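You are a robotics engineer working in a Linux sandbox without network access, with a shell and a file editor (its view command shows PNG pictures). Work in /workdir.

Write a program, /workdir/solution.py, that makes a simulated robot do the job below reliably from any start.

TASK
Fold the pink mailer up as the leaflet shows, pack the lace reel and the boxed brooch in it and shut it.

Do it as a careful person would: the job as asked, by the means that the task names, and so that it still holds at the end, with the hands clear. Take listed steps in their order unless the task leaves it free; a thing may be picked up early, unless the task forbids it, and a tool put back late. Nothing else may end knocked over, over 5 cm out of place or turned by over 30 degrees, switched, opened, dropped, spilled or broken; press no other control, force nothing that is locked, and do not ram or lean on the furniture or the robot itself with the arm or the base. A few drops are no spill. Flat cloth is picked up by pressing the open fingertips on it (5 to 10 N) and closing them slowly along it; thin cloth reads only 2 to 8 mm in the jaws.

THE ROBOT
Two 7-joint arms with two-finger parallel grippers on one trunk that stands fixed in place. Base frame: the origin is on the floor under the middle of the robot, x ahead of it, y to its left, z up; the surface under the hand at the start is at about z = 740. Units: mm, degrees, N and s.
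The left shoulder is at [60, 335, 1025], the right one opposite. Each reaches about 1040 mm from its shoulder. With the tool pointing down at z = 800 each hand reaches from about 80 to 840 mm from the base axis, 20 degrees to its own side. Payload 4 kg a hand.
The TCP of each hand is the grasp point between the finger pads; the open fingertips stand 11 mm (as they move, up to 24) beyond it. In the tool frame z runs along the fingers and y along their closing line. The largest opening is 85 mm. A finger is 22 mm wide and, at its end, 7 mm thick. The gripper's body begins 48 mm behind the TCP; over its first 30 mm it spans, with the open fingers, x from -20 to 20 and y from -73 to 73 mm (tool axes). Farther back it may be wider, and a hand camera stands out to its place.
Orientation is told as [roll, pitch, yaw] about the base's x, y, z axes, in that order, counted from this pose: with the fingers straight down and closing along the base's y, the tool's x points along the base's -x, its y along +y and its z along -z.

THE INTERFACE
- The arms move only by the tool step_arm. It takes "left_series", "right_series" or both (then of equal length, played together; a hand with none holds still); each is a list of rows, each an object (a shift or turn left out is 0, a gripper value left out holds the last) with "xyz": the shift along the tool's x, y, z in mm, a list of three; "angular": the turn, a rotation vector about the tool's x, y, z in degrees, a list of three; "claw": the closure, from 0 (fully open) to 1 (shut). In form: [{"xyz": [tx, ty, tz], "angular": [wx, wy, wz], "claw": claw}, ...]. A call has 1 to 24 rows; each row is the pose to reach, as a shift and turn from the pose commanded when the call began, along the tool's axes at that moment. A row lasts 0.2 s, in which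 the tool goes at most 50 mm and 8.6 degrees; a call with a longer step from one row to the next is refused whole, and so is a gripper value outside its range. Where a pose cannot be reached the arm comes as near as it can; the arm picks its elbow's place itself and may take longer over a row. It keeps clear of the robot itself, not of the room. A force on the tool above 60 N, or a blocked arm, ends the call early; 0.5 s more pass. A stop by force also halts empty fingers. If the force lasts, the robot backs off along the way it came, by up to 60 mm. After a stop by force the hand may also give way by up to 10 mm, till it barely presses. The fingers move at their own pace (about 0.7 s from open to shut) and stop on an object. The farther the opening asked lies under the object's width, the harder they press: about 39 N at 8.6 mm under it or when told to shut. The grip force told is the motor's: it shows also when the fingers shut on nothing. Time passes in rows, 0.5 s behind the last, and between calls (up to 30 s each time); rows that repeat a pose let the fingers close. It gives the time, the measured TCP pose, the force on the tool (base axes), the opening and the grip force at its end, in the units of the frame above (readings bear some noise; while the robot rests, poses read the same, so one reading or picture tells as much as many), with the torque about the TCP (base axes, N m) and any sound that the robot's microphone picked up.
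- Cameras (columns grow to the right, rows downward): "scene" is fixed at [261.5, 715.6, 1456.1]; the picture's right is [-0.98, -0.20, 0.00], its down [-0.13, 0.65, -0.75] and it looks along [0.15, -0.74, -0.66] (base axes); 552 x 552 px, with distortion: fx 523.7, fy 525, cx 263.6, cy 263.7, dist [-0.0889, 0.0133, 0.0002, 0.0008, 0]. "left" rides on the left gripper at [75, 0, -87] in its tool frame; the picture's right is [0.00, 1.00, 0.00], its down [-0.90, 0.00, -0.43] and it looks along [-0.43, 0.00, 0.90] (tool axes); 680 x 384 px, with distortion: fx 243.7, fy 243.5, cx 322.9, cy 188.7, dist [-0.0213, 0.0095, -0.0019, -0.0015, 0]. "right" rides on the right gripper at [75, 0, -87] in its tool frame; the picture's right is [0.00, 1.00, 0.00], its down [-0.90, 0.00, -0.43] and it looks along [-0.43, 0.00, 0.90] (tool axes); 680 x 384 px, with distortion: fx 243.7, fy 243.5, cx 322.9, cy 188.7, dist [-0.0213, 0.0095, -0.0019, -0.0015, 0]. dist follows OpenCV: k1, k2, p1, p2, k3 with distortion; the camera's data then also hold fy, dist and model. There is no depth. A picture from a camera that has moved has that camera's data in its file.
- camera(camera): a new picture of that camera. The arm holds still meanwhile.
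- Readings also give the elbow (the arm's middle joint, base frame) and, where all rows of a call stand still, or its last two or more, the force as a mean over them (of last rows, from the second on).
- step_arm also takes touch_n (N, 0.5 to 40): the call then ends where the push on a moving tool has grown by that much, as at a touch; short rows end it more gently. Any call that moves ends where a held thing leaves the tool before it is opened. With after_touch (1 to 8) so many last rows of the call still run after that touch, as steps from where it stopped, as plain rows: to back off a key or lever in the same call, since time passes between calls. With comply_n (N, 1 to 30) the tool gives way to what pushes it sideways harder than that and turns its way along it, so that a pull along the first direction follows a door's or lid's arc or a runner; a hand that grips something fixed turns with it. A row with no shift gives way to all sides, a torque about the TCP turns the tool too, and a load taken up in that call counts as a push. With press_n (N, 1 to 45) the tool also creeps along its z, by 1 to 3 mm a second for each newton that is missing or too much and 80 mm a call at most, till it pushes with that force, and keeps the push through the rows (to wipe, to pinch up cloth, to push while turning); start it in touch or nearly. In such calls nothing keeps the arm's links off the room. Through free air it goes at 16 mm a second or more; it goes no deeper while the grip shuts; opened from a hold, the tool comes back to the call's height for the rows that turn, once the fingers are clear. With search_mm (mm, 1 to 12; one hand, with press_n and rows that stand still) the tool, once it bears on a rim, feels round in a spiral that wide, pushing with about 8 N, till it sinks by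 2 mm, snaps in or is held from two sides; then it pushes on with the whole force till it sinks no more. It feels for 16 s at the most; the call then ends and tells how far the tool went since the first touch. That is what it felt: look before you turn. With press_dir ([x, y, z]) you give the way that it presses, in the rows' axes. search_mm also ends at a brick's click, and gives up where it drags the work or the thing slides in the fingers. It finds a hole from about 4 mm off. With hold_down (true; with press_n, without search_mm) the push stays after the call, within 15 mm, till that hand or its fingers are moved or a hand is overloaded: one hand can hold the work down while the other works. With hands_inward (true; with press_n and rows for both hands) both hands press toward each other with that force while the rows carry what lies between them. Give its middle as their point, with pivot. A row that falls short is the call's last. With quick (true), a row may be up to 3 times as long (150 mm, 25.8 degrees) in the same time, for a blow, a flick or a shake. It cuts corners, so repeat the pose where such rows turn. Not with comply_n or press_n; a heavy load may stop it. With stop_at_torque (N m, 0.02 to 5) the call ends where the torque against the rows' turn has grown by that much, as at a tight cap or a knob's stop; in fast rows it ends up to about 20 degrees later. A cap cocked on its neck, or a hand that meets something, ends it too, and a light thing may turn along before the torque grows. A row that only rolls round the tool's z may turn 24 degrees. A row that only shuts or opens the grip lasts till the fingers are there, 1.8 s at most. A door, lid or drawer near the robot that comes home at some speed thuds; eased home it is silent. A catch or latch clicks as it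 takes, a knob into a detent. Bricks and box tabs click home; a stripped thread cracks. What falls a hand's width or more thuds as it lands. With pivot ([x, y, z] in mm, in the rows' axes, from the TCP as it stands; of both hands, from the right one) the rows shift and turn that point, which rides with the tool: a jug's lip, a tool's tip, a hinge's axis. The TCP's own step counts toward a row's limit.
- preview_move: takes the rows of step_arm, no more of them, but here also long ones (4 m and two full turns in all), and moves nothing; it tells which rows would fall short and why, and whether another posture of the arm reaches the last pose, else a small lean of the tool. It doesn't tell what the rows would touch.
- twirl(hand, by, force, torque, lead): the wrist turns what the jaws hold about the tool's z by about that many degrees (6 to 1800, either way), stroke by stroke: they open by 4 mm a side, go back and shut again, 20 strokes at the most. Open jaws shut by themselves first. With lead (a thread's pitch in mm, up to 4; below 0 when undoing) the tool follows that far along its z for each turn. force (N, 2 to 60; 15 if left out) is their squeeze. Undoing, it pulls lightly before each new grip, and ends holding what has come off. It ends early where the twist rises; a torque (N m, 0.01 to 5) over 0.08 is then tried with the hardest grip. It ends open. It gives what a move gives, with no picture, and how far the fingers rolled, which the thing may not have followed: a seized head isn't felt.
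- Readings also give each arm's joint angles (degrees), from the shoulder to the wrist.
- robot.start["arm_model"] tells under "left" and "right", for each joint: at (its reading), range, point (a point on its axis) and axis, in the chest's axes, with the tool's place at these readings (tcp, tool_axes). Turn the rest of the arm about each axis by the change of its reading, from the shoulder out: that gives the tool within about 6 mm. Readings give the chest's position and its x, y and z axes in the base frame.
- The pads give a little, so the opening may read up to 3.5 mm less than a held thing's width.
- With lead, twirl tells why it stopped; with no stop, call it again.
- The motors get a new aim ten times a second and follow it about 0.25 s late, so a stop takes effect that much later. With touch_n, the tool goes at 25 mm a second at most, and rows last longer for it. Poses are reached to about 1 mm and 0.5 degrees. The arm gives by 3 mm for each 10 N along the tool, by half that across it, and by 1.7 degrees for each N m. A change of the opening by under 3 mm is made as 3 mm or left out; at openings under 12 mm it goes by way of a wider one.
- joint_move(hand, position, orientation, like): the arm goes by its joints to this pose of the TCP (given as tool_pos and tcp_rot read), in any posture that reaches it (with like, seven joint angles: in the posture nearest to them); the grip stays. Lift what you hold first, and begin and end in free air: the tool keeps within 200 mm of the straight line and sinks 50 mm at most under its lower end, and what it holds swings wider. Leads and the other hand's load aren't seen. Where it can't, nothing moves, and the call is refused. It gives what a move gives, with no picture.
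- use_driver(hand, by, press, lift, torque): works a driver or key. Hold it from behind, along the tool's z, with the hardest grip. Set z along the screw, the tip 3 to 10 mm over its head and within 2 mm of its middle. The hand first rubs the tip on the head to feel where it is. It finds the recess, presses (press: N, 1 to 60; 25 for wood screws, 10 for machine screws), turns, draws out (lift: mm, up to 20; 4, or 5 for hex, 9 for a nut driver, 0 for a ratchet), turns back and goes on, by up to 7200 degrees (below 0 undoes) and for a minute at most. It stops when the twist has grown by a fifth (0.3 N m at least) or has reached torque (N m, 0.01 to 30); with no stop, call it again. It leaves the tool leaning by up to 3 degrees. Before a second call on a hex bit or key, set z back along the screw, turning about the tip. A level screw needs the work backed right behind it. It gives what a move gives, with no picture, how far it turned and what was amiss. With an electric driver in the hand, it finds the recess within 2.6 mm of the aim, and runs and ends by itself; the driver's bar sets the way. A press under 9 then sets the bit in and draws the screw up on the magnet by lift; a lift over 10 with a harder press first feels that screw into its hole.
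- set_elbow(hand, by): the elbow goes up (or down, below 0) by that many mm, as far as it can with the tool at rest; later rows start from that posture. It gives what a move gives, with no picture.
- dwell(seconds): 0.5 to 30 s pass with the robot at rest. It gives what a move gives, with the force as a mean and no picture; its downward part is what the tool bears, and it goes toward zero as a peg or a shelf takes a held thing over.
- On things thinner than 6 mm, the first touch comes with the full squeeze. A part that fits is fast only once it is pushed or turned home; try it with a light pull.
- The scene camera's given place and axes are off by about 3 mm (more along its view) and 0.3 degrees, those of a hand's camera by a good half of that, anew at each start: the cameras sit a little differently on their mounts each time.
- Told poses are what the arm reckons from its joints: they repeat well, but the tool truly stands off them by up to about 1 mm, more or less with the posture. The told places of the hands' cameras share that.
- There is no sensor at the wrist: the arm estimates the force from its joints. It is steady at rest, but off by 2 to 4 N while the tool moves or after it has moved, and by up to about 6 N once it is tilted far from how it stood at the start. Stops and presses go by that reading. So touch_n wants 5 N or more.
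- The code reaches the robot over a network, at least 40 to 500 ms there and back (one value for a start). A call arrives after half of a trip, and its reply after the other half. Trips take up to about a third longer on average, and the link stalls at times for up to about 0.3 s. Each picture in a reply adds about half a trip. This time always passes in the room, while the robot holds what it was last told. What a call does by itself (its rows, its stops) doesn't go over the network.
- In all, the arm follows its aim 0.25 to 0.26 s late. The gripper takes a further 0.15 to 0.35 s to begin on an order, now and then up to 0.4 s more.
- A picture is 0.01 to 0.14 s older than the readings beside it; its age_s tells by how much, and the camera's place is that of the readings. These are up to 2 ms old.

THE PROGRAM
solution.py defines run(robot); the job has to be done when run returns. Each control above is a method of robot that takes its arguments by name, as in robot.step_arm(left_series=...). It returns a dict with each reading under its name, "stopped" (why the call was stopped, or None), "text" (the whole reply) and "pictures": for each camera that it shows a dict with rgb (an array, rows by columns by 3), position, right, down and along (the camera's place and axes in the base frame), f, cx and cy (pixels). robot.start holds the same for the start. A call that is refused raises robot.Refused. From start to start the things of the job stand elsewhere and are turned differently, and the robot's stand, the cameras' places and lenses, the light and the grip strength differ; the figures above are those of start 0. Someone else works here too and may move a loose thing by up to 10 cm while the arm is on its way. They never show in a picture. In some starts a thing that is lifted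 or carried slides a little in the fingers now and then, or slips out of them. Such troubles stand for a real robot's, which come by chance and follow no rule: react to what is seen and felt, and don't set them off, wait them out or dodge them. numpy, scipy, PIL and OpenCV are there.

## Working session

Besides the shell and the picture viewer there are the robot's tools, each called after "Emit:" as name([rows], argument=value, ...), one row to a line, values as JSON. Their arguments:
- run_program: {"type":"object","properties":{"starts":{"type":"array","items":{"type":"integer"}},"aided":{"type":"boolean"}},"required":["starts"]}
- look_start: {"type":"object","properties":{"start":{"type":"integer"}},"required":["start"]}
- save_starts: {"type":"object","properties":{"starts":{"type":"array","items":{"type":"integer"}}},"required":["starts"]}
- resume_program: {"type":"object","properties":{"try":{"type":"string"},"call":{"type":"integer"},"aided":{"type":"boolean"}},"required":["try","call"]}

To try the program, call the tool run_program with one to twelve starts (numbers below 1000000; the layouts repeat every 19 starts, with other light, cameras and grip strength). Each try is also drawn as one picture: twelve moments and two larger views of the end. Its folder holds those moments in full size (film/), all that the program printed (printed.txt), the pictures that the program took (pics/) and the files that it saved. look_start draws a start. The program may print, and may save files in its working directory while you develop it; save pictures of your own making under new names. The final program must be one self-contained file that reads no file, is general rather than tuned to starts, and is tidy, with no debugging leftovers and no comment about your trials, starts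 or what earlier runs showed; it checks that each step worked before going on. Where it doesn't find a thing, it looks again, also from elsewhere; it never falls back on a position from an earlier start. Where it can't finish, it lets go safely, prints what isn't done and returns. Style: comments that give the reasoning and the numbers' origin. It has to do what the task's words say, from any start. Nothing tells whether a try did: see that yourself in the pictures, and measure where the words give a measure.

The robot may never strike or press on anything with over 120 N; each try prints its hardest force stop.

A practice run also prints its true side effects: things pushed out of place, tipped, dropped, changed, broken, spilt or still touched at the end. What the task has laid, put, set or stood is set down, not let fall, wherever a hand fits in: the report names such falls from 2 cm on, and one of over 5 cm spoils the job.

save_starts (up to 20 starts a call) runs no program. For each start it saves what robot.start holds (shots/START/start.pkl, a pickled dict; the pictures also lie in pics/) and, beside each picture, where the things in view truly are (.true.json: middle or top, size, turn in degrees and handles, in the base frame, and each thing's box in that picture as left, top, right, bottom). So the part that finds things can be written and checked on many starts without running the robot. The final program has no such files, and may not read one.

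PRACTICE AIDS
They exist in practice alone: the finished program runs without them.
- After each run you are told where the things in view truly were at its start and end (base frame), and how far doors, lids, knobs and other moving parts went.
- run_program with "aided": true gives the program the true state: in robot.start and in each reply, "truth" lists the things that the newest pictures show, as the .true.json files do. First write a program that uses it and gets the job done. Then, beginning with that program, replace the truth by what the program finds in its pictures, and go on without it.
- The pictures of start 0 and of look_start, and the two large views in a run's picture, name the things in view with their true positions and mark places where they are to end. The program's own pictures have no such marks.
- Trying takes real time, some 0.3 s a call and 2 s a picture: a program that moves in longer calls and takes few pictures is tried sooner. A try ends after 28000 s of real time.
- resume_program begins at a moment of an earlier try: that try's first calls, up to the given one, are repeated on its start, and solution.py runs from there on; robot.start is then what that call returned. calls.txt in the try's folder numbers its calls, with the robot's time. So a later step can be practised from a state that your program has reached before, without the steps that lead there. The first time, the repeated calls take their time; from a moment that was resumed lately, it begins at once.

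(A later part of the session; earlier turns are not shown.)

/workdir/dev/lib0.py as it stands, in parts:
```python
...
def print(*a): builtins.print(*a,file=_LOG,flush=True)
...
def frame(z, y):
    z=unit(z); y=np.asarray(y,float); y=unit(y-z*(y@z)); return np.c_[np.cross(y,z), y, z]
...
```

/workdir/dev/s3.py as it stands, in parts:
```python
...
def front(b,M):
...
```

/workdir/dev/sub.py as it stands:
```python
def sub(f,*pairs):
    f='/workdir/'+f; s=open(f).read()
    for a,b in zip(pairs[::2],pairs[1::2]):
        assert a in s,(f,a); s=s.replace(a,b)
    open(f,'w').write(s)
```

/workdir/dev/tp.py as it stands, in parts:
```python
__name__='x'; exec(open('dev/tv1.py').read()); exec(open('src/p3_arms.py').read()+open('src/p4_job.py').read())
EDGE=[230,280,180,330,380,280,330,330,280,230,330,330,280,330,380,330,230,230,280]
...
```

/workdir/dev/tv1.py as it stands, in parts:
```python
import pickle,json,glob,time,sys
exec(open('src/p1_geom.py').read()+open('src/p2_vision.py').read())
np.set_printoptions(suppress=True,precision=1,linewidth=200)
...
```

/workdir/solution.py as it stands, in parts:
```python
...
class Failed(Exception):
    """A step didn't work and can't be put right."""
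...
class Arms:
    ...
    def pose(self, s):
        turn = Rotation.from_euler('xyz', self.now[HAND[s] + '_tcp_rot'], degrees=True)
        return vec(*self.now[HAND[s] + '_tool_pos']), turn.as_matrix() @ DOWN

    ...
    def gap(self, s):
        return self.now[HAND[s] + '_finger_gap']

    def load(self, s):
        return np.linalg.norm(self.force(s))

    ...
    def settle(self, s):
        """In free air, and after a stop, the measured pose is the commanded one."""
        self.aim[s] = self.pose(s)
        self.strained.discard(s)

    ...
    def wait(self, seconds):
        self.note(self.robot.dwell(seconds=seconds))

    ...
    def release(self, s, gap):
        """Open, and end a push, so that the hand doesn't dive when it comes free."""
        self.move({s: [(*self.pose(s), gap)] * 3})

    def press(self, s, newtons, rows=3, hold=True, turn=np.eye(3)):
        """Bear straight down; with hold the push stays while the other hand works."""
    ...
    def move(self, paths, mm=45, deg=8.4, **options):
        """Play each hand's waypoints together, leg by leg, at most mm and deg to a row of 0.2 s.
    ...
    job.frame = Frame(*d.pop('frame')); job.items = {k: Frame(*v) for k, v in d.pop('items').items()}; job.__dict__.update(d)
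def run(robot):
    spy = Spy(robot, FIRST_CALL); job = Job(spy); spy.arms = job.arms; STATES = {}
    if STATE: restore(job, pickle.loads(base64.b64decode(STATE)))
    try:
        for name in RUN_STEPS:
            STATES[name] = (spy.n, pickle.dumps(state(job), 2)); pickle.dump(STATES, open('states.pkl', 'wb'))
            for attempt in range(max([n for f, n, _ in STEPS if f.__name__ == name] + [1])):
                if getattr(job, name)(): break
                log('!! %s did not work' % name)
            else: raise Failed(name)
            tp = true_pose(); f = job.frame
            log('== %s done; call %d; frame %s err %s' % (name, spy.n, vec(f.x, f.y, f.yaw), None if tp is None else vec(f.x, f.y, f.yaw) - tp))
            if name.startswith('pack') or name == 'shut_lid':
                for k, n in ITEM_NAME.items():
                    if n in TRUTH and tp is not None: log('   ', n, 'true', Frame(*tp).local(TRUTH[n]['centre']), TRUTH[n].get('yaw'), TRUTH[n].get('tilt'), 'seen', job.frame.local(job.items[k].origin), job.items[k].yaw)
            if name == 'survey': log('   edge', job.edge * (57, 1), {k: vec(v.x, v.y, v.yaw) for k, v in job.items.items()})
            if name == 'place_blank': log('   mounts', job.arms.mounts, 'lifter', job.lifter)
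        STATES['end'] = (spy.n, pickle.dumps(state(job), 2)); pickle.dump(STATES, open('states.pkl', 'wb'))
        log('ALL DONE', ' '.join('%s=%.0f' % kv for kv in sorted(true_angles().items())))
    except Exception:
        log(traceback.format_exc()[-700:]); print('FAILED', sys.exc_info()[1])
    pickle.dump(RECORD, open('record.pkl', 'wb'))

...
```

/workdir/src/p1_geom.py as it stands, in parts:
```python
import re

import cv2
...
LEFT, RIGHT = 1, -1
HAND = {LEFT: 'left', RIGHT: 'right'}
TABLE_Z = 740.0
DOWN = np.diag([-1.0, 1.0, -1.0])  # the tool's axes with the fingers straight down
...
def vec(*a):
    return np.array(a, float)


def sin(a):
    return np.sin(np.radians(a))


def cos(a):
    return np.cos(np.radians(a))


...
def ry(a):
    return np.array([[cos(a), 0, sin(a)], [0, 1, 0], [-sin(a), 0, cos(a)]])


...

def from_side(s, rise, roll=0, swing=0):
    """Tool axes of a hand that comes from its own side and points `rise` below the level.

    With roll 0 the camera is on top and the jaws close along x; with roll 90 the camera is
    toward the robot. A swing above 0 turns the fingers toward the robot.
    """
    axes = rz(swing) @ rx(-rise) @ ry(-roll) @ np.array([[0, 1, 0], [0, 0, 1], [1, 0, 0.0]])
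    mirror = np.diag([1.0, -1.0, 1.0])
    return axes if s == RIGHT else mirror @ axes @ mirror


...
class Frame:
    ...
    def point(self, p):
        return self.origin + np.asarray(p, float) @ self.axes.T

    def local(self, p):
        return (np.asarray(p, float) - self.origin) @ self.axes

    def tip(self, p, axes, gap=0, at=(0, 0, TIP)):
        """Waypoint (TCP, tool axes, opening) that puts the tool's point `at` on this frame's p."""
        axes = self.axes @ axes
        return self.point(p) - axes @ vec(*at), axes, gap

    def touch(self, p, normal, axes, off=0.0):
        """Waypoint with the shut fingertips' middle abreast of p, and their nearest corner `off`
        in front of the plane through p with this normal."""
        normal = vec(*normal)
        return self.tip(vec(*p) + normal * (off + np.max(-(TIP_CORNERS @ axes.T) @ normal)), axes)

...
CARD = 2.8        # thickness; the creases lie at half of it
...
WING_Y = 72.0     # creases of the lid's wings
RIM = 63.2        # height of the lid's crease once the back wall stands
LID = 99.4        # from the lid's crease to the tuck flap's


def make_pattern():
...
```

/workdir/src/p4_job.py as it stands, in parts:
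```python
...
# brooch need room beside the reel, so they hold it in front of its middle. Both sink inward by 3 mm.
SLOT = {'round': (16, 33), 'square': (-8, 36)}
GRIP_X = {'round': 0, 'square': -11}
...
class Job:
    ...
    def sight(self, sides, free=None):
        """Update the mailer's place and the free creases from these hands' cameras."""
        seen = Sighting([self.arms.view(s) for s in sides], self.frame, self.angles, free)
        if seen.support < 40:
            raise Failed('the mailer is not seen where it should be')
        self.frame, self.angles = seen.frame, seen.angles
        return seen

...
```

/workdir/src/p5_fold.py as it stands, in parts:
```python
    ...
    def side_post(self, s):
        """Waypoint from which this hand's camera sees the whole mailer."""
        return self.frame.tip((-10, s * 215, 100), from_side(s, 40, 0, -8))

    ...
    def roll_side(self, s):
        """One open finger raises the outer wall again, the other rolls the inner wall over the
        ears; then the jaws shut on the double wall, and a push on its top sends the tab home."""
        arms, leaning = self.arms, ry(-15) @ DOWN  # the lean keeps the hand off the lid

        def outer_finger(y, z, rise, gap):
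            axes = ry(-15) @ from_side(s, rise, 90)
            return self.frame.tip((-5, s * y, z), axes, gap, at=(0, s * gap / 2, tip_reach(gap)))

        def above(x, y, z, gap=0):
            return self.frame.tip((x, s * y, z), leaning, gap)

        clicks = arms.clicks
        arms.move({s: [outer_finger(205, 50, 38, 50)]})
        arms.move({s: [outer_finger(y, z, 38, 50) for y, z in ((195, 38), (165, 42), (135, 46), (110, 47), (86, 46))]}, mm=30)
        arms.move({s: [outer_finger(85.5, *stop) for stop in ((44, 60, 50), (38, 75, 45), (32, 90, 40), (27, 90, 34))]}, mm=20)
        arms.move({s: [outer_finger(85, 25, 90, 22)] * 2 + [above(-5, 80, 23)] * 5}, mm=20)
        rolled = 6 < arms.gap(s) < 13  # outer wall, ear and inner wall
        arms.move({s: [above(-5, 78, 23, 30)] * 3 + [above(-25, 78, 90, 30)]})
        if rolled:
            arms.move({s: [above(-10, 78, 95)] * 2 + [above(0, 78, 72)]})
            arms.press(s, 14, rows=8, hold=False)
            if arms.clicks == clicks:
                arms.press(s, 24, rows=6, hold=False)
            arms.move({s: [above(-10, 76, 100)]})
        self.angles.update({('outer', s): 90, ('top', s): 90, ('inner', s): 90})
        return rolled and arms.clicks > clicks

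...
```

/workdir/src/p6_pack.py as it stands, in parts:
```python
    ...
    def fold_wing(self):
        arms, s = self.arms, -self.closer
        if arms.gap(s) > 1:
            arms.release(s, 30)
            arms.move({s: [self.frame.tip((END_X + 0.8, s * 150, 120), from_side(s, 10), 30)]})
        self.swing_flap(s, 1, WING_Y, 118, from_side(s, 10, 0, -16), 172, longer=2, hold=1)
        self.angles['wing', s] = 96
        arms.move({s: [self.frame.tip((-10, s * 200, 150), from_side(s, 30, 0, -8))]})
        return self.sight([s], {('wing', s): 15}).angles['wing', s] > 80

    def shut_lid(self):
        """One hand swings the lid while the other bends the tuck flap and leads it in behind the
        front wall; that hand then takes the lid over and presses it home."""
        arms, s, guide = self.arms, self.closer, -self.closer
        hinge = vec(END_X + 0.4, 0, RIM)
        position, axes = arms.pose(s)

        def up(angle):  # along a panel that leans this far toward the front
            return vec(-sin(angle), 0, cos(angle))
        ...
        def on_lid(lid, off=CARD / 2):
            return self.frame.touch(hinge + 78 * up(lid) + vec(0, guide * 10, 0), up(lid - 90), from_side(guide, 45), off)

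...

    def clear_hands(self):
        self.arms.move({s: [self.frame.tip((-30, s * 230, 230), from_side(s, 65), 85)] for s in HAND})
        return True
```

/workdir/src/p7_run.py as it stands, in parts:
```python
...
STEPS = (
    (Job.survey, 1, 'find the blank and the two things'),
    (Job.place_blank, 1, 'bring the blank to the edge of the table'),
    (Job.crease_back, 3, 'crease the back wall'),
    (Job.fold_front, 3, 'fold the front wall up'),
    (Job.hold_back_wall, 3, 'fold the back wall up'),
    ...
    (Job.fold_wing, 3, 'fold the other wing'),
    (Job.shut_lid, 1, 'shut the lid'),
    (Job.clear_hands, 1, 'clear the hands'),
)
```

```bash
cd /workdir && ls runs | tail; ls runs/056_start7 runs/056_start7/film; dev/L 056 | tail -42 | cut -c1-330; sed -n '/def close1/,/^def /p' dev/s4.py
```

```text
051_start0
052_start14
052_start15
052_start2
052_start7
053_start7
054_start0
054_start7
055_start7
056_start7
runs/056_start7:
calls.txt
film
film.png
log.txt
pics
printed.txt
record.pkl
solution.py
states.pkl

runs/056_start7/film:
00_102s.png
01_116s.png
02_123s.png
03_137s.png
04_153s.png
05_173s.png
06_185s.png
07_207s.png
08_233s.png
09_262s.png
10_276s.png
11_295s.png
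129 t238 pack:1109 r F1,-1,0 e1 g54    
130 t239 pack:1112 r F1,-1,0 e1 g54    
131 t241 pack:1118 r F1,-1,1 e0 g63    
132 t243 pack:1119 r F-1,-1,0 e0 g85    
   fit square 0.92 [ 448.2 -143.4   -1. ] [448.0, -144.0, 752.0]
134 t244 pack:1122 r F-1,0,0 e2 g85    
    lace reel true [16.5 30.3 12. ] 70.0 0 seen [17.6 30.2  0. ] 0.0
    boxed brooch true [ -8.4 -32.2  12. ] 180.0 0 seen [ -7.6 -33.1   0. ] -1.0
135 t248 hold_lid:1139 l F0,-2,2 e1 g0 r F-1,1,0 e1 g0    
   sight [-1.1  1.3 -0. ] +- [0.2 0.3 0.2] n238 l 1(0)
138 t250 hold_lid:1145 r F-3,1,1 e1 g36    
139 t252 hold_lid:1146 r F-3,0,1 e0 g3 [456 -111 -1 t0]   
140 t253 hold_lid:1150 r F-3,1,15 e1 g3 z119.3    
141 t255 hold_wing:1160 l F2,-1,1 e0 g0    
142 t257 swing_flap:897 l F2,1,1 e0 g0 [455 -112 -1 t0] llw=138  
143 t259 swing_flap:901 l F2,-2,0 e0 g0  llw=70  
144 t262 hold_wing:1162 l F2,1,1 e1 g50  llw=121  
145 t264 hold_wing:1163 l F0,-4,2 e1 g6 [456 -111 -2 t0] llw=172  
146 t265 hold_wing:1168 l F-1,-1,15 e2 g6 z130.5 [456 -111 -2 t1]   
147 t266 fold_wing:1175 r F-2,0,1 e3 g30    
148 t267 fold_wing:1176 r F-3,2,1 e0 g30    
149 t270 swing_flap:897 r F-3,2,-1 e2 g0 [455 -110 -3 t2] l=2 rlw=166  
150 t272 swing_flap:900 l F1,-2,16 e5 g6 r F-2,2,-2 e1 g0    
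151 t275 swing_flap:901 r F-2,1,-1 e0 g0 [455 -110 -3 t1] rlw=91  
152 t276 fold_wing:1179 r F0,0,1 e1 g0    
   sight [-0.2  1.8  0.4] +- [0.4 0.4 0.4] n171 rlw 96(91)
154 t280 shut_lid:1203 r F2,-1,6 e3 g0 [451 -107 -6 t1] tf=88  
155 t287 shut_lid:1207 l F2,-2,9 e1 g6 r F-4,1,2 e1 g0 [457 -109 -3 t0] l=48 tf=104  
156 t289 shut_lid:1209 l F10,-4,25 e8 g7 r F-7,1,8 e4 g0 [460 -108 -1 t0] fw=85 l=58 tf=99  
157 t291 shut_lid:1210 r F2,-1,19 e10 g0 [458 -109 -2 t1] fw=83 l=60 riw=89 rwt=90 tf=96  
158 t292 shut_lid:1211 l F1,-1,3 e5 g16 [458 -109 -2 t0] llw=148  
159 t294 shut_lid:1212 l F2,0,1 e1 g16  llw=103  
160 t295 shut_lid:1213 r F-2,0,3 e40 g0 [455 -109 -2 t0] fw=89 lwt=88 riw=91 rwt=88 tf=58  STOP stopped in row 4 (right hand): the force on the tool passed its limit at 64 N (t
aceback (most recent call last):
    if getattr(job, name)(): break
       ~~~~~~~~~~~~~~~~~~^^
    arms.move({guide: [on_lid(78), on_lid(88)]}, mm=10)
    return self.play(rows, **options)
           ~~~~~~~~~^^^^^^^^^^^^^^^^^
    raise Failed('a move was stopped: ' + stopped)
<run_path>.Failed: a move was stopped: stopped in row 4 (right hand): the force on the tool passed its limit at 64 N (the readings are from after the stop); the commanded pose is now the mea

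def close1(b,M,s=1,lam=55):
    h=HAND[s]; o=HAND[-s]; p,R=b.pose(h); b.cmd[h]=(p,R); c=M.p(52.4,0,63.2); p=p+V(0,0,5)
    def L(a,g=0,dy=0): Q=M.R@ry(-a)@M.R.T; return (c+Q@(p-V(0,0,5)-c)+V(0,0,5)+M.R@V(0,s*dy,0),Q@R,claw(g))
    def P(t,gap=1.4,r=80):
        a=np.radians(t); u=V(-np.sin(a),0,np.cos(a)); n=V(np.cos(a),0,np.sin(a))
        q=touch(M,V(52.4,0,63.2)+r*u+gap*n,n,R0); q[1]=-s*12
        return M.tip(q,R0,1)
    b.go(**{h:[L(a) for a in (8,20,35,lam)],o:[M.tip((30,-s*150,190),side(-s,50,45),1),M.tip((30,-s*90,220),R0,1)]},deg=6); b.rep('rot',h)
    b.go(**{o:[P(lam,30),P(lam,2)]}); b.rep('take',o); b.cam(o)
    b.sync(h); b.go(**{h:(None,None,claw(22))}); b.go(**{h:[(b.cmd[h][0]+M.R@V(0,s*90,14),None,claw(22))]},mm=20); b.rep('free',o); b.cam(h)
    for t in (60,65,72,82,91):
        b.go(**{o:P(t)},mm=10); b.rep('c%d'%t,o)
    b.press(o,10,rows=6,hold=False); b.rep('pressed',o); b.lift(o,V(0,0,60)); b.rep('up',o); b.dw(10); b.rep('later',o); b.cam(o)
def pinch_wing(b,M,s=1):
def close1(b,M,s=1,lam=65):
    h=HAND[s]; o=HAND[-s]; p,R=b.pose(h); b.cmd[h]=(p,R); c=M.p(52.4,0,63.2)
    def L(a,g=0,dy=0): Q=M.R@ry(-a)@M.R.T; return (c+Q@(p-c)+V(0,0,4),Q@R,claw(g))
    RG=side(-s,15,0,-4); G=lambda x,v,z: M.tip((x-13,-s*v,z),RG,1)
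    def P(t,gap=1.4,r=80):
        R=side(-s,45,0,0); a=np.radians(t); u=V(-np.sin(a),0,np.cos(a)); n=V(np.cos(a),0,np.sin(a))
        q=touch(M,V(52.4,0,63.2)+r*u+gap*n,n,R); q[1]=-s*10
        return M.tip(q,R,1)
    b.go(**{h:[L(a) for a in (8,20,35,48)],o:[G(0,140,110),G(-66,130,100),G(-66,130,100),G(-66,130,100)]},deg=6); b.rep('rot',h)
    b.go(**{o:[G(-68,45,98),G(-50,45,97),G(-35,45,95)]},mm=20); b.rep('guide',o)
    b.go(**{h:[L(56),L(lam)],o:[G(-36,45,88),G(-38,45,84)]},deg=3); b.rep('entered',o); b.cam(o)
    b.go(**{o:[G(-66,48,86),G(-66,60,140),P(lam,30),P(lam,1.4)]}); b.rep('take',o); b.cam(o)
    b.sync(h); b.go(**{h:(None,None,claw(16))}); b.go(**{h:[(b.cmd[h][0]+M.R@V(-8,s*90,14),None,claw(16))]},mm=20); b.rep('free',o); b.cam(h)
    for t in (72,82,87,91):
        b.go(**{o:P(t)},mm=10); b.rep('c%d'%t,o)
    b.press(o,10,rows=6,hold=False); b.rep('pressed',o); b.lift(o,V(0,0,60)); b.rep('up',o); b.dw(10); b.rep('later',o); b.cam(o); b.cam('scene')
def beside(P,n,R):
def close1(b,M,s=1,lam=65):
    h=HAND[s]; o=HAND[-s]; p,R=b.pose(h); C=V(52,0,63.2); c=M.p(*C)
    U=lambda t: V(-np.sin(np.radians(t)),0,np.cos(np.radians(t)))
    def L(a): Q=M.R@ry(-a)@M.R.T; return (c+Q@(p-c)+V(0,0,4),Q@R,1)
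    RG=side(-s,15,0,-4)
    def T(l,th,r=36,gap=1.4,v=42): n=U(l+th-90); return M.tip(beside(C+99.4*U(l)+r*U(l+th)+gap*n+V(0,-s*v,0),n,RG),RG,1)
    def P(t,gap=1.4,r=78):
        R=side(-s,45,0,0); n=U(t-90); return M.tip(beside(C+r*U(t)+gap*n+V(0,-s*10,0),n,R),R,1)
    b.go(**{o:[M.tip((40,-s*140,190),RG,1),T(0,0,36,14,120),T(0,0,36,14)]+[T(0,t) for t in (0,20,45,70,92)]},mm=30); b.rep('tuck',o)
    b.cmd[h]=(p,R); S=((8,95,36),(20,98,36),(35,103,37),(48,109,38))
    b.go(**{h:[L(a) for a,_,_ in S],o:[T(*q) for q in S]},deg=6); b.rep('rot',o)
    b.go(**{h:[L(57),L(lam)],o:[T(57,112,37),T(lam,111,27)]},deg=3); b.rep('entered',o); b.cam(o)
    b.go(**{o:[T(lam,111,25,16),T(lam,111,-35,16),P(lam,30),P(lam+2,1.4)]}); b.rep('take',o); b.cam(o)
    b.sync(h); b.go(**{h:(None,None,claw(16))}); b.go(**{h:[(b.cmd[h][0]+M.R@V(-8,s*90,14),None,claw(16))]},mm=20); b.rep('free',o); b.cam(h)
    for t in (78,88):
        b.go(**{o:P(t)},mm=10); b.rep('c%d'%t,o)
    b.press(o,10,rows=6,hold=False); b.rep('pressed',o); b.dw(4); b.go(**{o:(b.cmd[o][0]+V(0,0,20),None)},mm=4); b.lift(o,V(0,0,60)); b.rep('up',o); b.dw(20); b.rep('later',o); b.cam(o); b.cam('scene')
```

View /workdir/runs/056_start7/film.png

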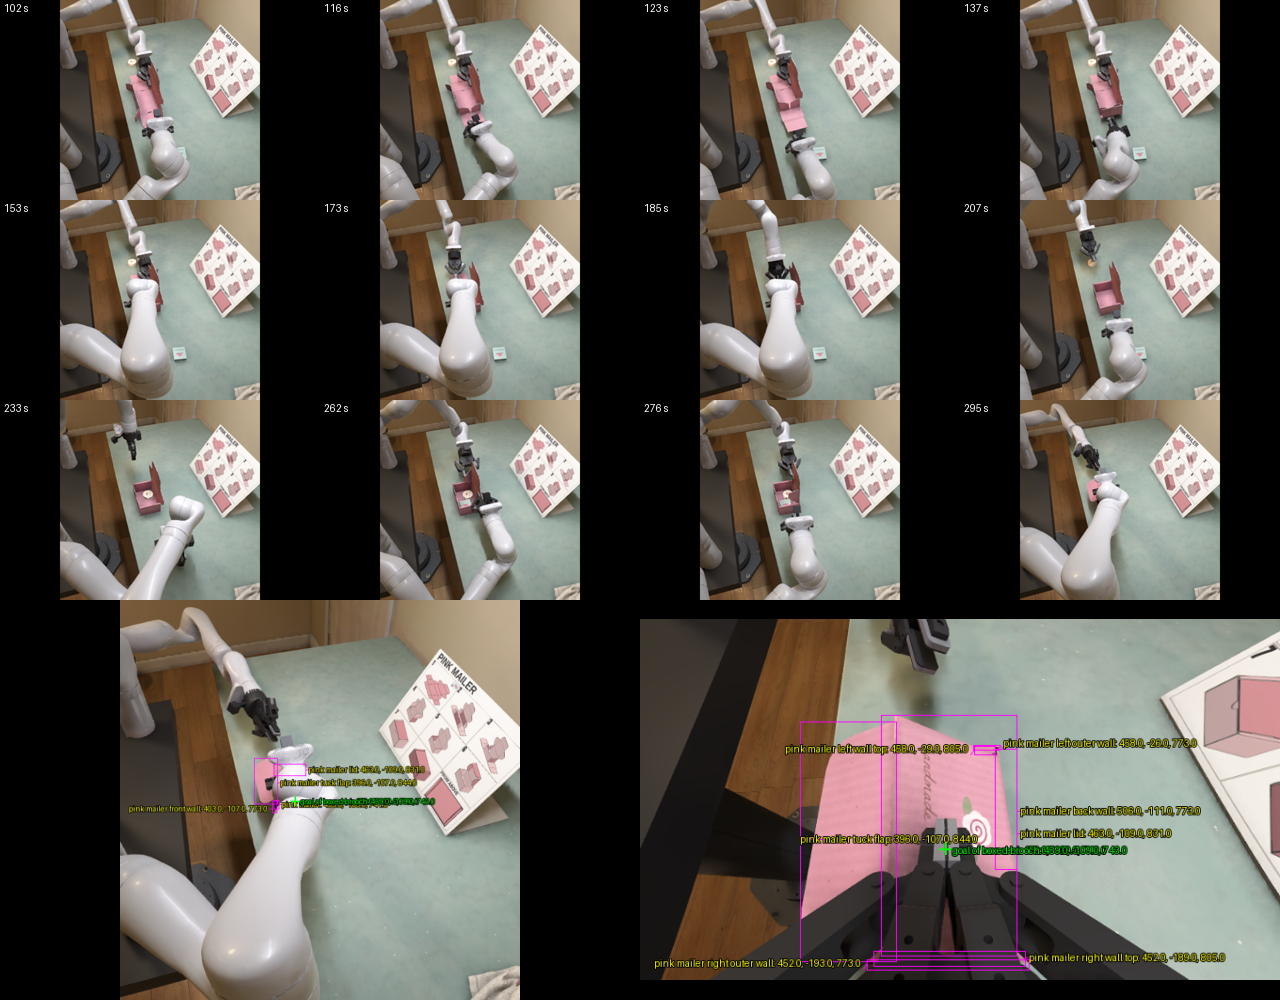

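```bash
cd /workdir && dev/L 051 | cut -c1-260 | tail -30; cat dev/geo.py | head -90
```

```text
/workdir/runs/051_start0
35 t=235 F[ 2.5  3.7 -1.3] e[0.6 0.2 0.3] [427.0, -15.0, 742.0] -87.0 0 bw=90 fw=90 liw=85 llw=23 low=90 lwt=94 rfe=89 riw=85 rlw=2 row=90 rwt=95
in t=237 F[-0.1  4.9 -1.5] e[-0.8 -0.1  0.1] [430.0, -13.0, 742.0] -89.0 1 bw=90 fw=90 lfe=89 liw=85 llw=137 low=90 lwt=94 rfe=89 riw=85 rlw=1 row=90 rwt=95
out t=239 F[ 0.6  2.8 -0.7] e[ 0.1  0.6 -0.1] [430.0, -13.0, 742.0] -89.0 0 bw=90 fw=90 lfe=89 liw=85 llw=71 low=90 lwt=94 rfe=89 riw=85 row=90 rwt=95
in t=242 F[ 1.3  5.  -1.3] e[-0.5 -0.3  0.6] [430.0, -13.0, 742.0] -89.0 0 bw=90 fw=90 lfe=89 liw=85 llw=123 low=90 lwt=94 rfe=89 riw=85 row=90 rwt=95
wing held t=244 F[ 1.1  1.1 -1.9] e[-0.1 -1.  -0.3] [430.0, -12.0, 742.0] -89.0 0 bw=90 fw=90 lfe=89 liw=85 llw=172 low=90 lwt=94 rfe=89 riw=85 row=90 rwt=95
 t=244.3 l p[480.8  62.2 870.5] e[-0.1 -1.  -0.3] F[ 1.1  1.1 -1.9] g6.5/38 | r p[483.7 -93.8 858.6] e[-0.4  0.5 -0.3] F[-2.3  3.2 15. ] g2.9/34
35 t=251 F[2.7 1.8 4.2] e[ 0.8 -0.7  0.2] [426.0, -9.0, 742.0] -92.0 0 bw=90 fw=90 lfe=89 liw=85 llw=172 low=90 lwt=94 l=-1 rfe=89 riw=85 rlw=20 row=90 rwt=94
in t=253 F[-4.1  2.1  5.2] e[-0.1  0.6  0.6] [427.0, -10.0, 743.0] -91.0 2 bw=90 fw=90 lfe=89 liw=85 llw=172 low=90 lwt=94 l=1 rfe=89 riw=85 rlw=171 row=90 rwt=94
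out t=258 F[-2.3  2.8  4.8] e[ 0.7 -0.6  0.2] [427.0, -10.0, 742.0] -91.0 1 bw=90 fw=90 lfe=89 liw=85 llw=172 low=90 lwt=94 rfe=89 riw=85 rlw=96 row=90 rwt=94
tuck t=261 F[2.1 4.5 9.5] e[1.8 0.2 3.1] [425.0, -8.0, 742.0] -93.0 0 bw=90 fw=90 lfe=89 liw=85 llw=172 low=90 lwt=94 rfe=89 riw=85 rlw=96 row=90 rwt=94 tf=88
rot t=264 F[-2.5  3.   7.5] e[-2.3  0.6  2.7] [428.0, -11.0, 742.0] -91.0 0 bw=90 fw=90 lfe=89 liw=85 llw=172 low=90 lwt=94 l=48 rfe=89 riw=85 rlw=96 row=90 rwt=94 tf=107
entered t=267 F[-3.5  3.4  4. ] e[-1.5  0.2  0.7] [432.0, -11.0, 743.0] -89.0 1 bw=90 fw=90 lfe=89 liw=85 llw=172 low=90 lwt=94 l=65 rfe=89 riw=85 rlw=96 row=90 rwt=94 tf=106
take t=270 F[-0.4  1.9  1.7] e[0.1 0.3 1.4] [431.0, -11.0, 741.0] -90.0 0 bw=90 fw=90 lfe=89 liw=85 llw=172 low=90 lwt=94 l=65 rfe=89 riw=85 rlw=96 row=90 rwt=94 tf=106
free t=274 F[-0.5  0.9  3.5] e[ 0.1 -0.2  1.4] [431.0, -11.0, 741.0] -90.0 0 bw=91 fw=89 lfe=89 liw=85 llw=103 low=90 lwt=94 l=65 rfe=89 riw=85 rlw=96 row=90 rwt=94 tf=106
c78 t=276 F[0.8 3.3 3.4] e[0.1 0.8 1. ] [429.0, -11.0, 741.0] -90.0 0 bw=91 fw=89 lfe=89 liw=85 llw=103 low=90 lwt=94 l=76 rfe=89 riw=85 rlw=96 row=90 rwt=94 tf=101
c88 t=277 F[0.6 2.9 5. ] e[0.9 0.1 1.2] [429.0, -11.0, 741.0] -90.0 0 bw=91 fw=89 lfe=89 liw=85 llw=103 low=90 lwt=94 l=87 rfe=89 riw=85 rlw=96 row=90 rwt=94 tf=93
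pressed t=279 F[-0.3  1.8  5.8] e[0. 0. 0.] [429.0, -11.0, 741.0] -90.0 0 bw=91 fw=89 lfe=89 liw=85 llw=103 low=90 lwt=94 l=90 rfe=89 riw=85 rlw=96 row=90 rwt=94 tf=89
up t=287 F[0.3 1.6 1.6] e[0. 0. 0.] [429.0, -11.0, 741.0] -90.0 0 bw=91 fw=89 lfe=89 liw=85 llw=103 low=90 lwt=94 l=91 rfe=89 riw=85 rlw=96 row=90 rwt=94 tf=89
later t=308 F[0.5 0.9 2.7] e[ 0.1  0.1 -0.3] [429.0, -11.0, 741.0] -90.0 0 bw=91 fw=89 lfe=89 liw=85 llw=103 low=90 lwt=94 l=91 rfe=89 riw=85 rlw=96 row=90 rwt=94 tf=89
import numpy as np, cv2
from scipy.spatial.transform import Rotation as Rot
from scipy.spatial import cKDTree
def V(*a): return np.array(a,float)
def boxpts(x,y,z,s=3.):
    g=[np.linspace(a,b,max(2,int(abs(b-a)/s)+1)) for a,b in (x,y,z)]
    P=np.stack(np.meshgrid(*g,indexing='ij'),-1)
    m=np.ones(P.shape[:3],bool); m[1:-1,1:-1,1:-1]=False
    return P[m]
def bar(a,b,r,hx):
    a,b=V(*a),V(*b); L=np.linalg.norm(b-a); u=(b-a)/L; n=V(-u[1],u[0])
    P=boxpts((-hx,hx),(-r*.7,L+r*.7),(-r,r)); yz=a+P[:,1:2]*u+P[:,2:3]*n
    return np.c_[P[:,0],yz]
def cyl(r,z0,z1):
    a,z=np.meshgrid(np.linspace(0,6.283,50),np.arange(z0,z1,5.)); return np.c_[r*np.cos(a.ravel()),r*np.sin(a.ravel()),z.ravel()]
def tipz(gap): return -32.7+np.sqrt(57.15**2-(gap/2-5.2+9.5)**2*0-(gap/2+0.0-5.0)**2*1.0) if False else 24-57.15*(np.cos(np.arcsin(4.5/57.15))-np.cos(np.arcsin((gap/2+4.5)/57.15)))*13/24.5
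def grip(gap):
    g=gap/2; t=tipz(gap); P={'pad':[],'link':[]}
    for s in (1,-1):
        m=V(1,s,1); k=g/42.5
        P['pad']+=[boxpts((-11,11),(g,g+7),(t-37,t),2)*m, boxpts((-11,11),(g+7,g+13),(t-39,t-6),2)*m]
        P['link']+=[bar((g+12,t-45),(g+24+3*k,t-47),6,14)*m, bar((g+24+3*k,t-47),(57+9*k**.5,-64-25*k),6,17)*m, bar((g+10,t-45),(13,-82),6,19)*m]
    P={k:np.vstack(v) for k,v in P.items()}
    P['palm']=np.vstack([boxpts((-20,20),(-22,22),(-70,-48)),boxpts((-20,20),(-42,42),(-100,-70))])
    P['body']=np.vstack([cyl(38,-215,-93),cyl(46,-355,-215)])
    P['block']=boxpts((-55,-30),(-18,18),(-125,-80))
    P['cam']=np.vstack([boxpts((66,101),(-15,15),(-117,-81)),boxpts((38,70),(-5,5),(-125,-102)),boxpts((38,82),(-45,45),(-180,-140),5)])
    return P
def mir(p): return [(x,-y) for x,y in p]
ear=[(54.5,79.8),(112,79.8),(111,103.5),(96.5,128),(58.5,128),(54.5,124)]
wing=[(116.5,72),(121,90),(131,105),(143,117),(157,127),(187,127),(206,72)]
PAN={'base':(None,None,None,[(-51.6,-83.2),(51.6,-83.2),(51.6,83.2),(-51.6,83.2)]),
 'fw':('base',(-51.6,0),(0,1),[(-113.5,-79.8),(-51.6,-79.8),(-51.6,79.8),(-113.5,79.8)]),
 'bw':('base',(51.6,0),(0,-1),[(114.8,-79.8),(51.6,-79.8),(51.6,79.8),(114.8,79.8)]),
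 'l':('bw',(114.8,0),(0,-1),[(114.8,-72),(214.2,-72),(214.2,72),(114.8,72)]),
 'tf':('l',(214.2,0),(0,-1),[(214.2,-69),(255,-69),(266,-64),(270.4,-53),(270.4,53),(266,64),(255,69),(214.2,69)])}
for n,s in (('l',1),('r',-1)):
    f=(lambda p:p) if s>0 else mir
    PAN[n+'be']=('bw',(0,s*79.8),(s,0),f(ear)); PAN[n+'fe']=('fw',(0,s*79.8),(s,0),f([(-x,y) for x,y in ear]))
    PAN[n+'lw']=('l',(0,s*72),(s,0),f(wing))
    PAN[n+'ow']=('base',(0,s*83.2),(s,0),f([(-53,83.2),(53,83.2),(53,146.3),(-53,146.3)]))
    PAN[n+'wt']=(n+'ow',(0,s*146.3),(s,0),f([(-49,146.3),(49,146.3),(49,153),(-49,153)]))
    PAN[n+'iw']=(n+'wt',(0,s*153),(s,0),f([(-48.5,153),(48.5,153),(46,214.5),(-46,214.5)]))
def xf(n,A):
    par,p,ax,_=PAN[n]
    if par is None: return np.eye(3),V(0,0,1.4)
    R,t=xf(par,A); Q=Rot.from_rotvec(V(*ax,0)*np.radians(A.get(n,0))).as_matrix(); p=V(*p,0)
    return R@Q, t+R@(p-Q@p)
def polydist(q,poly):
    poly=np.array(poly,float); a=poly; b=np.roll(poly,-1,0); d=b-a
    t=np.clip(((q[:,None]-a)*d).sum(-1)/(d*d).sum(-1),0,1); e=q[:,None]-a-t[...,None]*d
    cr=d[:,0]*(q[:,None,1]-a[:,1])-d[:,1]*(q[:,None,0]-a[:,0]); ins=(cr>=0).all(1)|(cr<=0).all(1)
    return np.where(ins,0,np.linalg.norm(e,axis=-1).min(1))
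def world(p,R,gap): return {k:v@R.T+p for k,v in grip(gap).items()}
def clear(p,R,gap,A,lim=8,skip=()):
    out=[]
    for k,W in world(p,R,gap).items():
        if W[:,2].min()<lim: out.append('%s-table %.0f'%(k,W[:,2].min()))
        for n in PAN:
            if n in skip: continue
            Q,t=xf(n,A); q=(W-t)@Q; q=q[abs(q[:,2])<lim+2]
            if len(q):
                d=np.hypot(polydist(q[:,:2],PAN[n][3]),q[:,2]).min()-1.4
                if d<lim: out.append('%s-%s %.0f'%(k,n,d))
    return ', '.join(out)
def hands(a,b):
    A=np.vstack(list(world(*a).values())); B=np.vstack(list(world(*b).values()))
    return cKDTree(A).query(B)[0].min()
def draw(H,A,fn=None,sc=1.1):
    ims=[]
    for (u,v,o) in ((V(1,0,0),V(0,0,-1),(200,300)),(V(0,-1,0),V(0,0,-1),(250,300)),(V(0,-1,0),V(-1,0,0),(250,200))):
        im=np.full((int(340*sc),int(500*sc),3),255,np.uint8); pr=lambda X:(np.c_[X@u+o[0],X@v+o[1]]*sc).astype(np.int32)
        for i,h in enumerate(H):
            for k,W in world(*h).items():
                q=pr(W); m=(q[:,0]>=0)&(q[:,0]<im.shape[1])&(q[:,1]>=0)&(q[:,1]<im.shape[0]); im[q[m,1],q[m,0]]=((0,0,0),(200,80,0))[i%2]
        for n in PAN:
            Q,t=xf(n,A); P=np.c_[np.array(PAN[n][3]),np.zeros(len(PAN[n][3]))]@Q.T+t
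            cv2.polylines(im,[pr(P)],True,(160,60,255),1)
        ims.append(im)
    im=np.hstack(ims)
    if fn: cv2.imwrite(fn,im)
    return im
```

```bash
cd /workdir && cat dev/sub.py && python - <<'EOF'
exec(open('dev/sub.py').read())
s=open('src/p6_pack.py').read()
a=s.index('    def shut_lid(self):'); b=s.index('    def clear_hands(self):')
new='''    def on_lid(self, lid, off=CARD / 2):
        """Waypoint of the free hand's shut fingers on the lid's outside, near its front."""
        s = -self.closer
        return self.frame.touch(HINGE + 78 * leaning(lid) + vec(0, s * 10, 0), leaning(lid - 90), from_side(s, 45), off)

    def tuck_in(self):
        """One hand swings the lid while the other bends the tuck flap and leads it in behind the
        front wall; that hand then takes the lid over."""
        arms, s, guide = self.arms, self.closer, -self.closer
        position, axes = arms.pose(s)

        def swung(lid):
            pivot, turn = self.frame.point(HINGE), self.frame.axes @ ry(-lid) @ self.frame.axes.T
            return pivot + turn @ (position - pivot) - vec(0, 0, 1), turn @ axes, 0

        def on_tuck(lid, tuck, radius=36, off=CARD / 2, y=42):
            place = HINGE + LID * leaning(lid) + radius * leaning(lid + tuck) + vec(0, guide * y, 0)
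            return self.frame.touch(place, leaning(lid + tuck - 90), from_side(guide, 15, 0, -4), off)

        def swing(*stops, deg):
            arms.move({s: [swung(stop[0]) for stop in stops], guide: [on_tuck(*stop) for stop in stops]}, deg=deg)

        arms.move({guide: [self.frame.tip((40, guide * 150, 190), from_side(guide, 15, 0, -4)),
                           on_tuck(0, 0, off=14, y=120), on_tuck(0, 0, off=14),
                           *(on_tuck(0, tuck) for tuck in (0, 20, 45, 70, 92))]}, mm=30)
        swing((8, 95), (20, 98), (35, 106), deg=6)
        # The flap's tip clears the front wall from 106 degrees on, and the box gives way to the
        # finger by some 5 degrees. If the tip lands on the wall, the lid's hand feels over 20 N.
        for bend in (117, 123, 129):
            swing((46, bend, 38), (55, bend, 37), (63, bend - 1, 29), deg=4)
            if arms.load(s) < 15:
                break
        else:
            return False
        swing((65, bend - 4, 27), deg=4)
        arms.move({guide: [on_tuck(65, 111, 25, 16), on_tuck(65, 111, -35, 16), self.on_lid(65, 30), self.on_lid(67)]})
        arms.release(s, 16)
        arms.move({s: [(arms.aim[s][0] + self.frame.axes @ vec(-8, s * 90, 14), None, 16)]}, mm=20)
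        return True

    def shut_lid(self):
        """Press the lid home, and wait while its crease takes the set."""
        arms, s = self.arms, -self.closer
        if arms.aim[s][0][2] > TABLE_Z + 130 and abs(self.frame.local(arms.aim[s][0])[1]) > 120:
            arms.move({s: [self.on_lid(60, 60), self.on_lid(60, 10)]})
        arms.move({s: [self.on_lid(78), self.on_lid(88)]}, touch_n=12)
        arms.press(s, 10, rows=6, hold=False)
        arms.wait(3)
        arms.move({s: [self.on_lid(90, 15)]}, mm=4)
        arms.move({s: [self.on_lid(90, 70), self.side_post(s)], -s: [(None, None, 0), self.side_post(-s)]})
        arms.wait(3)
        self.angles.update({'lid': 90, 'tuck': 90, ('wing', LEFT): 98, ('wing', RIGHT): 98})
        return self.sight(HAND, {'lid': 8}).angles['lid'] > 80

'''
s=s[:a]+new+s[b:]
s=s.replace("172, longer=2, hold=1)","172, longer=2, hold=3)")
s+='''
    def give_up(self):
        """Set down what is carried, open the jaws, and draw the hands back along their fingers."""
        arms = self.arms
        for s in HAND:
            arms.settle(s)
            if abs(arms.gap(s) - 53) < 4 and arms.now[HAND[s] + '_finger_force'] > 10:
                arms.move({s: [(arms.aim[s][0] - vec(0, 0, 110), None, None)]}, touch_n=8)
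            arms.release(s, min(arms.gap(s) + 12, 85))
            back = arms.aim[s][0] - 80 * arms.aim[s][1][:, 2]
            arms.move({s: [(back, None, None), (vec(*back[:2], max(back[2], TABLE_Z + 200)), None, None)]}, touch_n=20)
'''
open('src/p6_pack.py','w').write(s)
sub('src/p1_geom.py','''RIM = 63.2        # height of the lid's crease once the back wall stands
LID = 99.4        # from the lid's crease to the tuck flap's
''','''LID = 99.4        # from the lid's crease to the tuck flap's
HINGE = np.array([52.0, 0, 63.2])  # the lid's crease once the back wall stands
''','''def from_side(''','''def leaning(a):
    """The way along a panel that leans this far from upright toward the robot."""
    return vec(-sin(a), 0, cos(a))


def from_side(''')
sub('src/p5_fold.py',"arms, leaning = self.arms, ry(-15) @ DOWN","arms, upright = self.arms, ry(-15) @ DOWN","(x, s * y, z), leaning, gap)","(x, s * y, z), upright, gap)")
sub('src/p4_job.py',"SLOT = {'round': (16, 33), 'square': (-8, 36)}","SLOT = {'round': (16, 31), 'square': (-8, 37)}")
sub('src/p7_run.py',"    (Job.shut_lid, 1, 'shut the lid'),\n","    (Job.tuck_in, 1, 'lead the tuck flap in'),\n    (Job.shut_lid, 2, 'shut the lid'),\n")
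open('src/p7_run.py','a').write('''

def run(robot):
    job = Job(robot)
    for number, (step, tries, _) in enumerate(STEPS):
        try:
            if not any(step(job) for _ in range(tries)):
                raise Failed('its check failed')
        except (Failed, robot.Refused) as trouble:
            print('Could not %s: %s.' % (STEPS[number][2], trouble))
            print('Not done: %s.' % '; '.join(what for _, _, what in STEPS[number:]))
            with contextlib.suppress(Failed, robot.Refused):
                job.give_up()
            return
    print('The mailer is folded, packed and shut.')
''')
sub('src/p1_geom.py',"import re\n","import contextlib\nimport re\n")
EOF
tail -c 900 src/p7_run.py; grep -n RIM\\b src/*.py; python dev/build.py .. && python -c "import ast;ast.parse(open('solution.py').read())"
```

```text
def sub(f,*pairs):
    f='/workdir/'+f; s=open(f).read()
    for a,b in zip(pairs[::2],pairs[1::2]):
        assert a in s,(f,a); s=s.replace(a,b)
    open(f,'w').write(s)
),
    (Job.pack_brooch, 6, 'pack the boxed brooch'),
    (Job.hold_lid, 3, 'take the lid'),
    (Job.hold_wing, 3, 'fold the first wing'),
    (Job.fold_wing, 3, 'fold the other wing'),
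    (Job.tuck_in, 1, 'lead the tuck flap in'),
    (Job.shut_lid, 2, 'shut the lid'),
    (Job.clear_hands, 1, 'clear the hands'),
)


def run(robot):
    job = Job(robot)
    for number, (step, tries, _) in enumerate(STEPS):
        try:
            if not any(step(job) for _ in range(tries)):
                raise Failed('its check failed')
        except (Failed, robot.Refused) as trouble:
            print('Could not %s: %s.' % (STEPS[number][2], trouble))
            print('Not done: %s.' % '; '.join(what for _, _, what in STEPS[number:]))
            with contextlib.suppress(Failed, robot.Refused):
                job.give_up()
            return
    print('The mailer is folded, packed and shut.')
['survey', 'place_blank', 'crease_back', 'fold_front', 'hold_back_wall', 'move_in', 'first_ears', 'first_raise', 'first_roll', 'change_hands', 'second_ears', 'second_raise', 'second_roll', 'let_go_of_box', 'pack_reel', 'pack_brooch', 'hold_lid', 'hold_wing', 'fold_wing', 'tuck_in', 'shut_lid', 'clear_hands']
```

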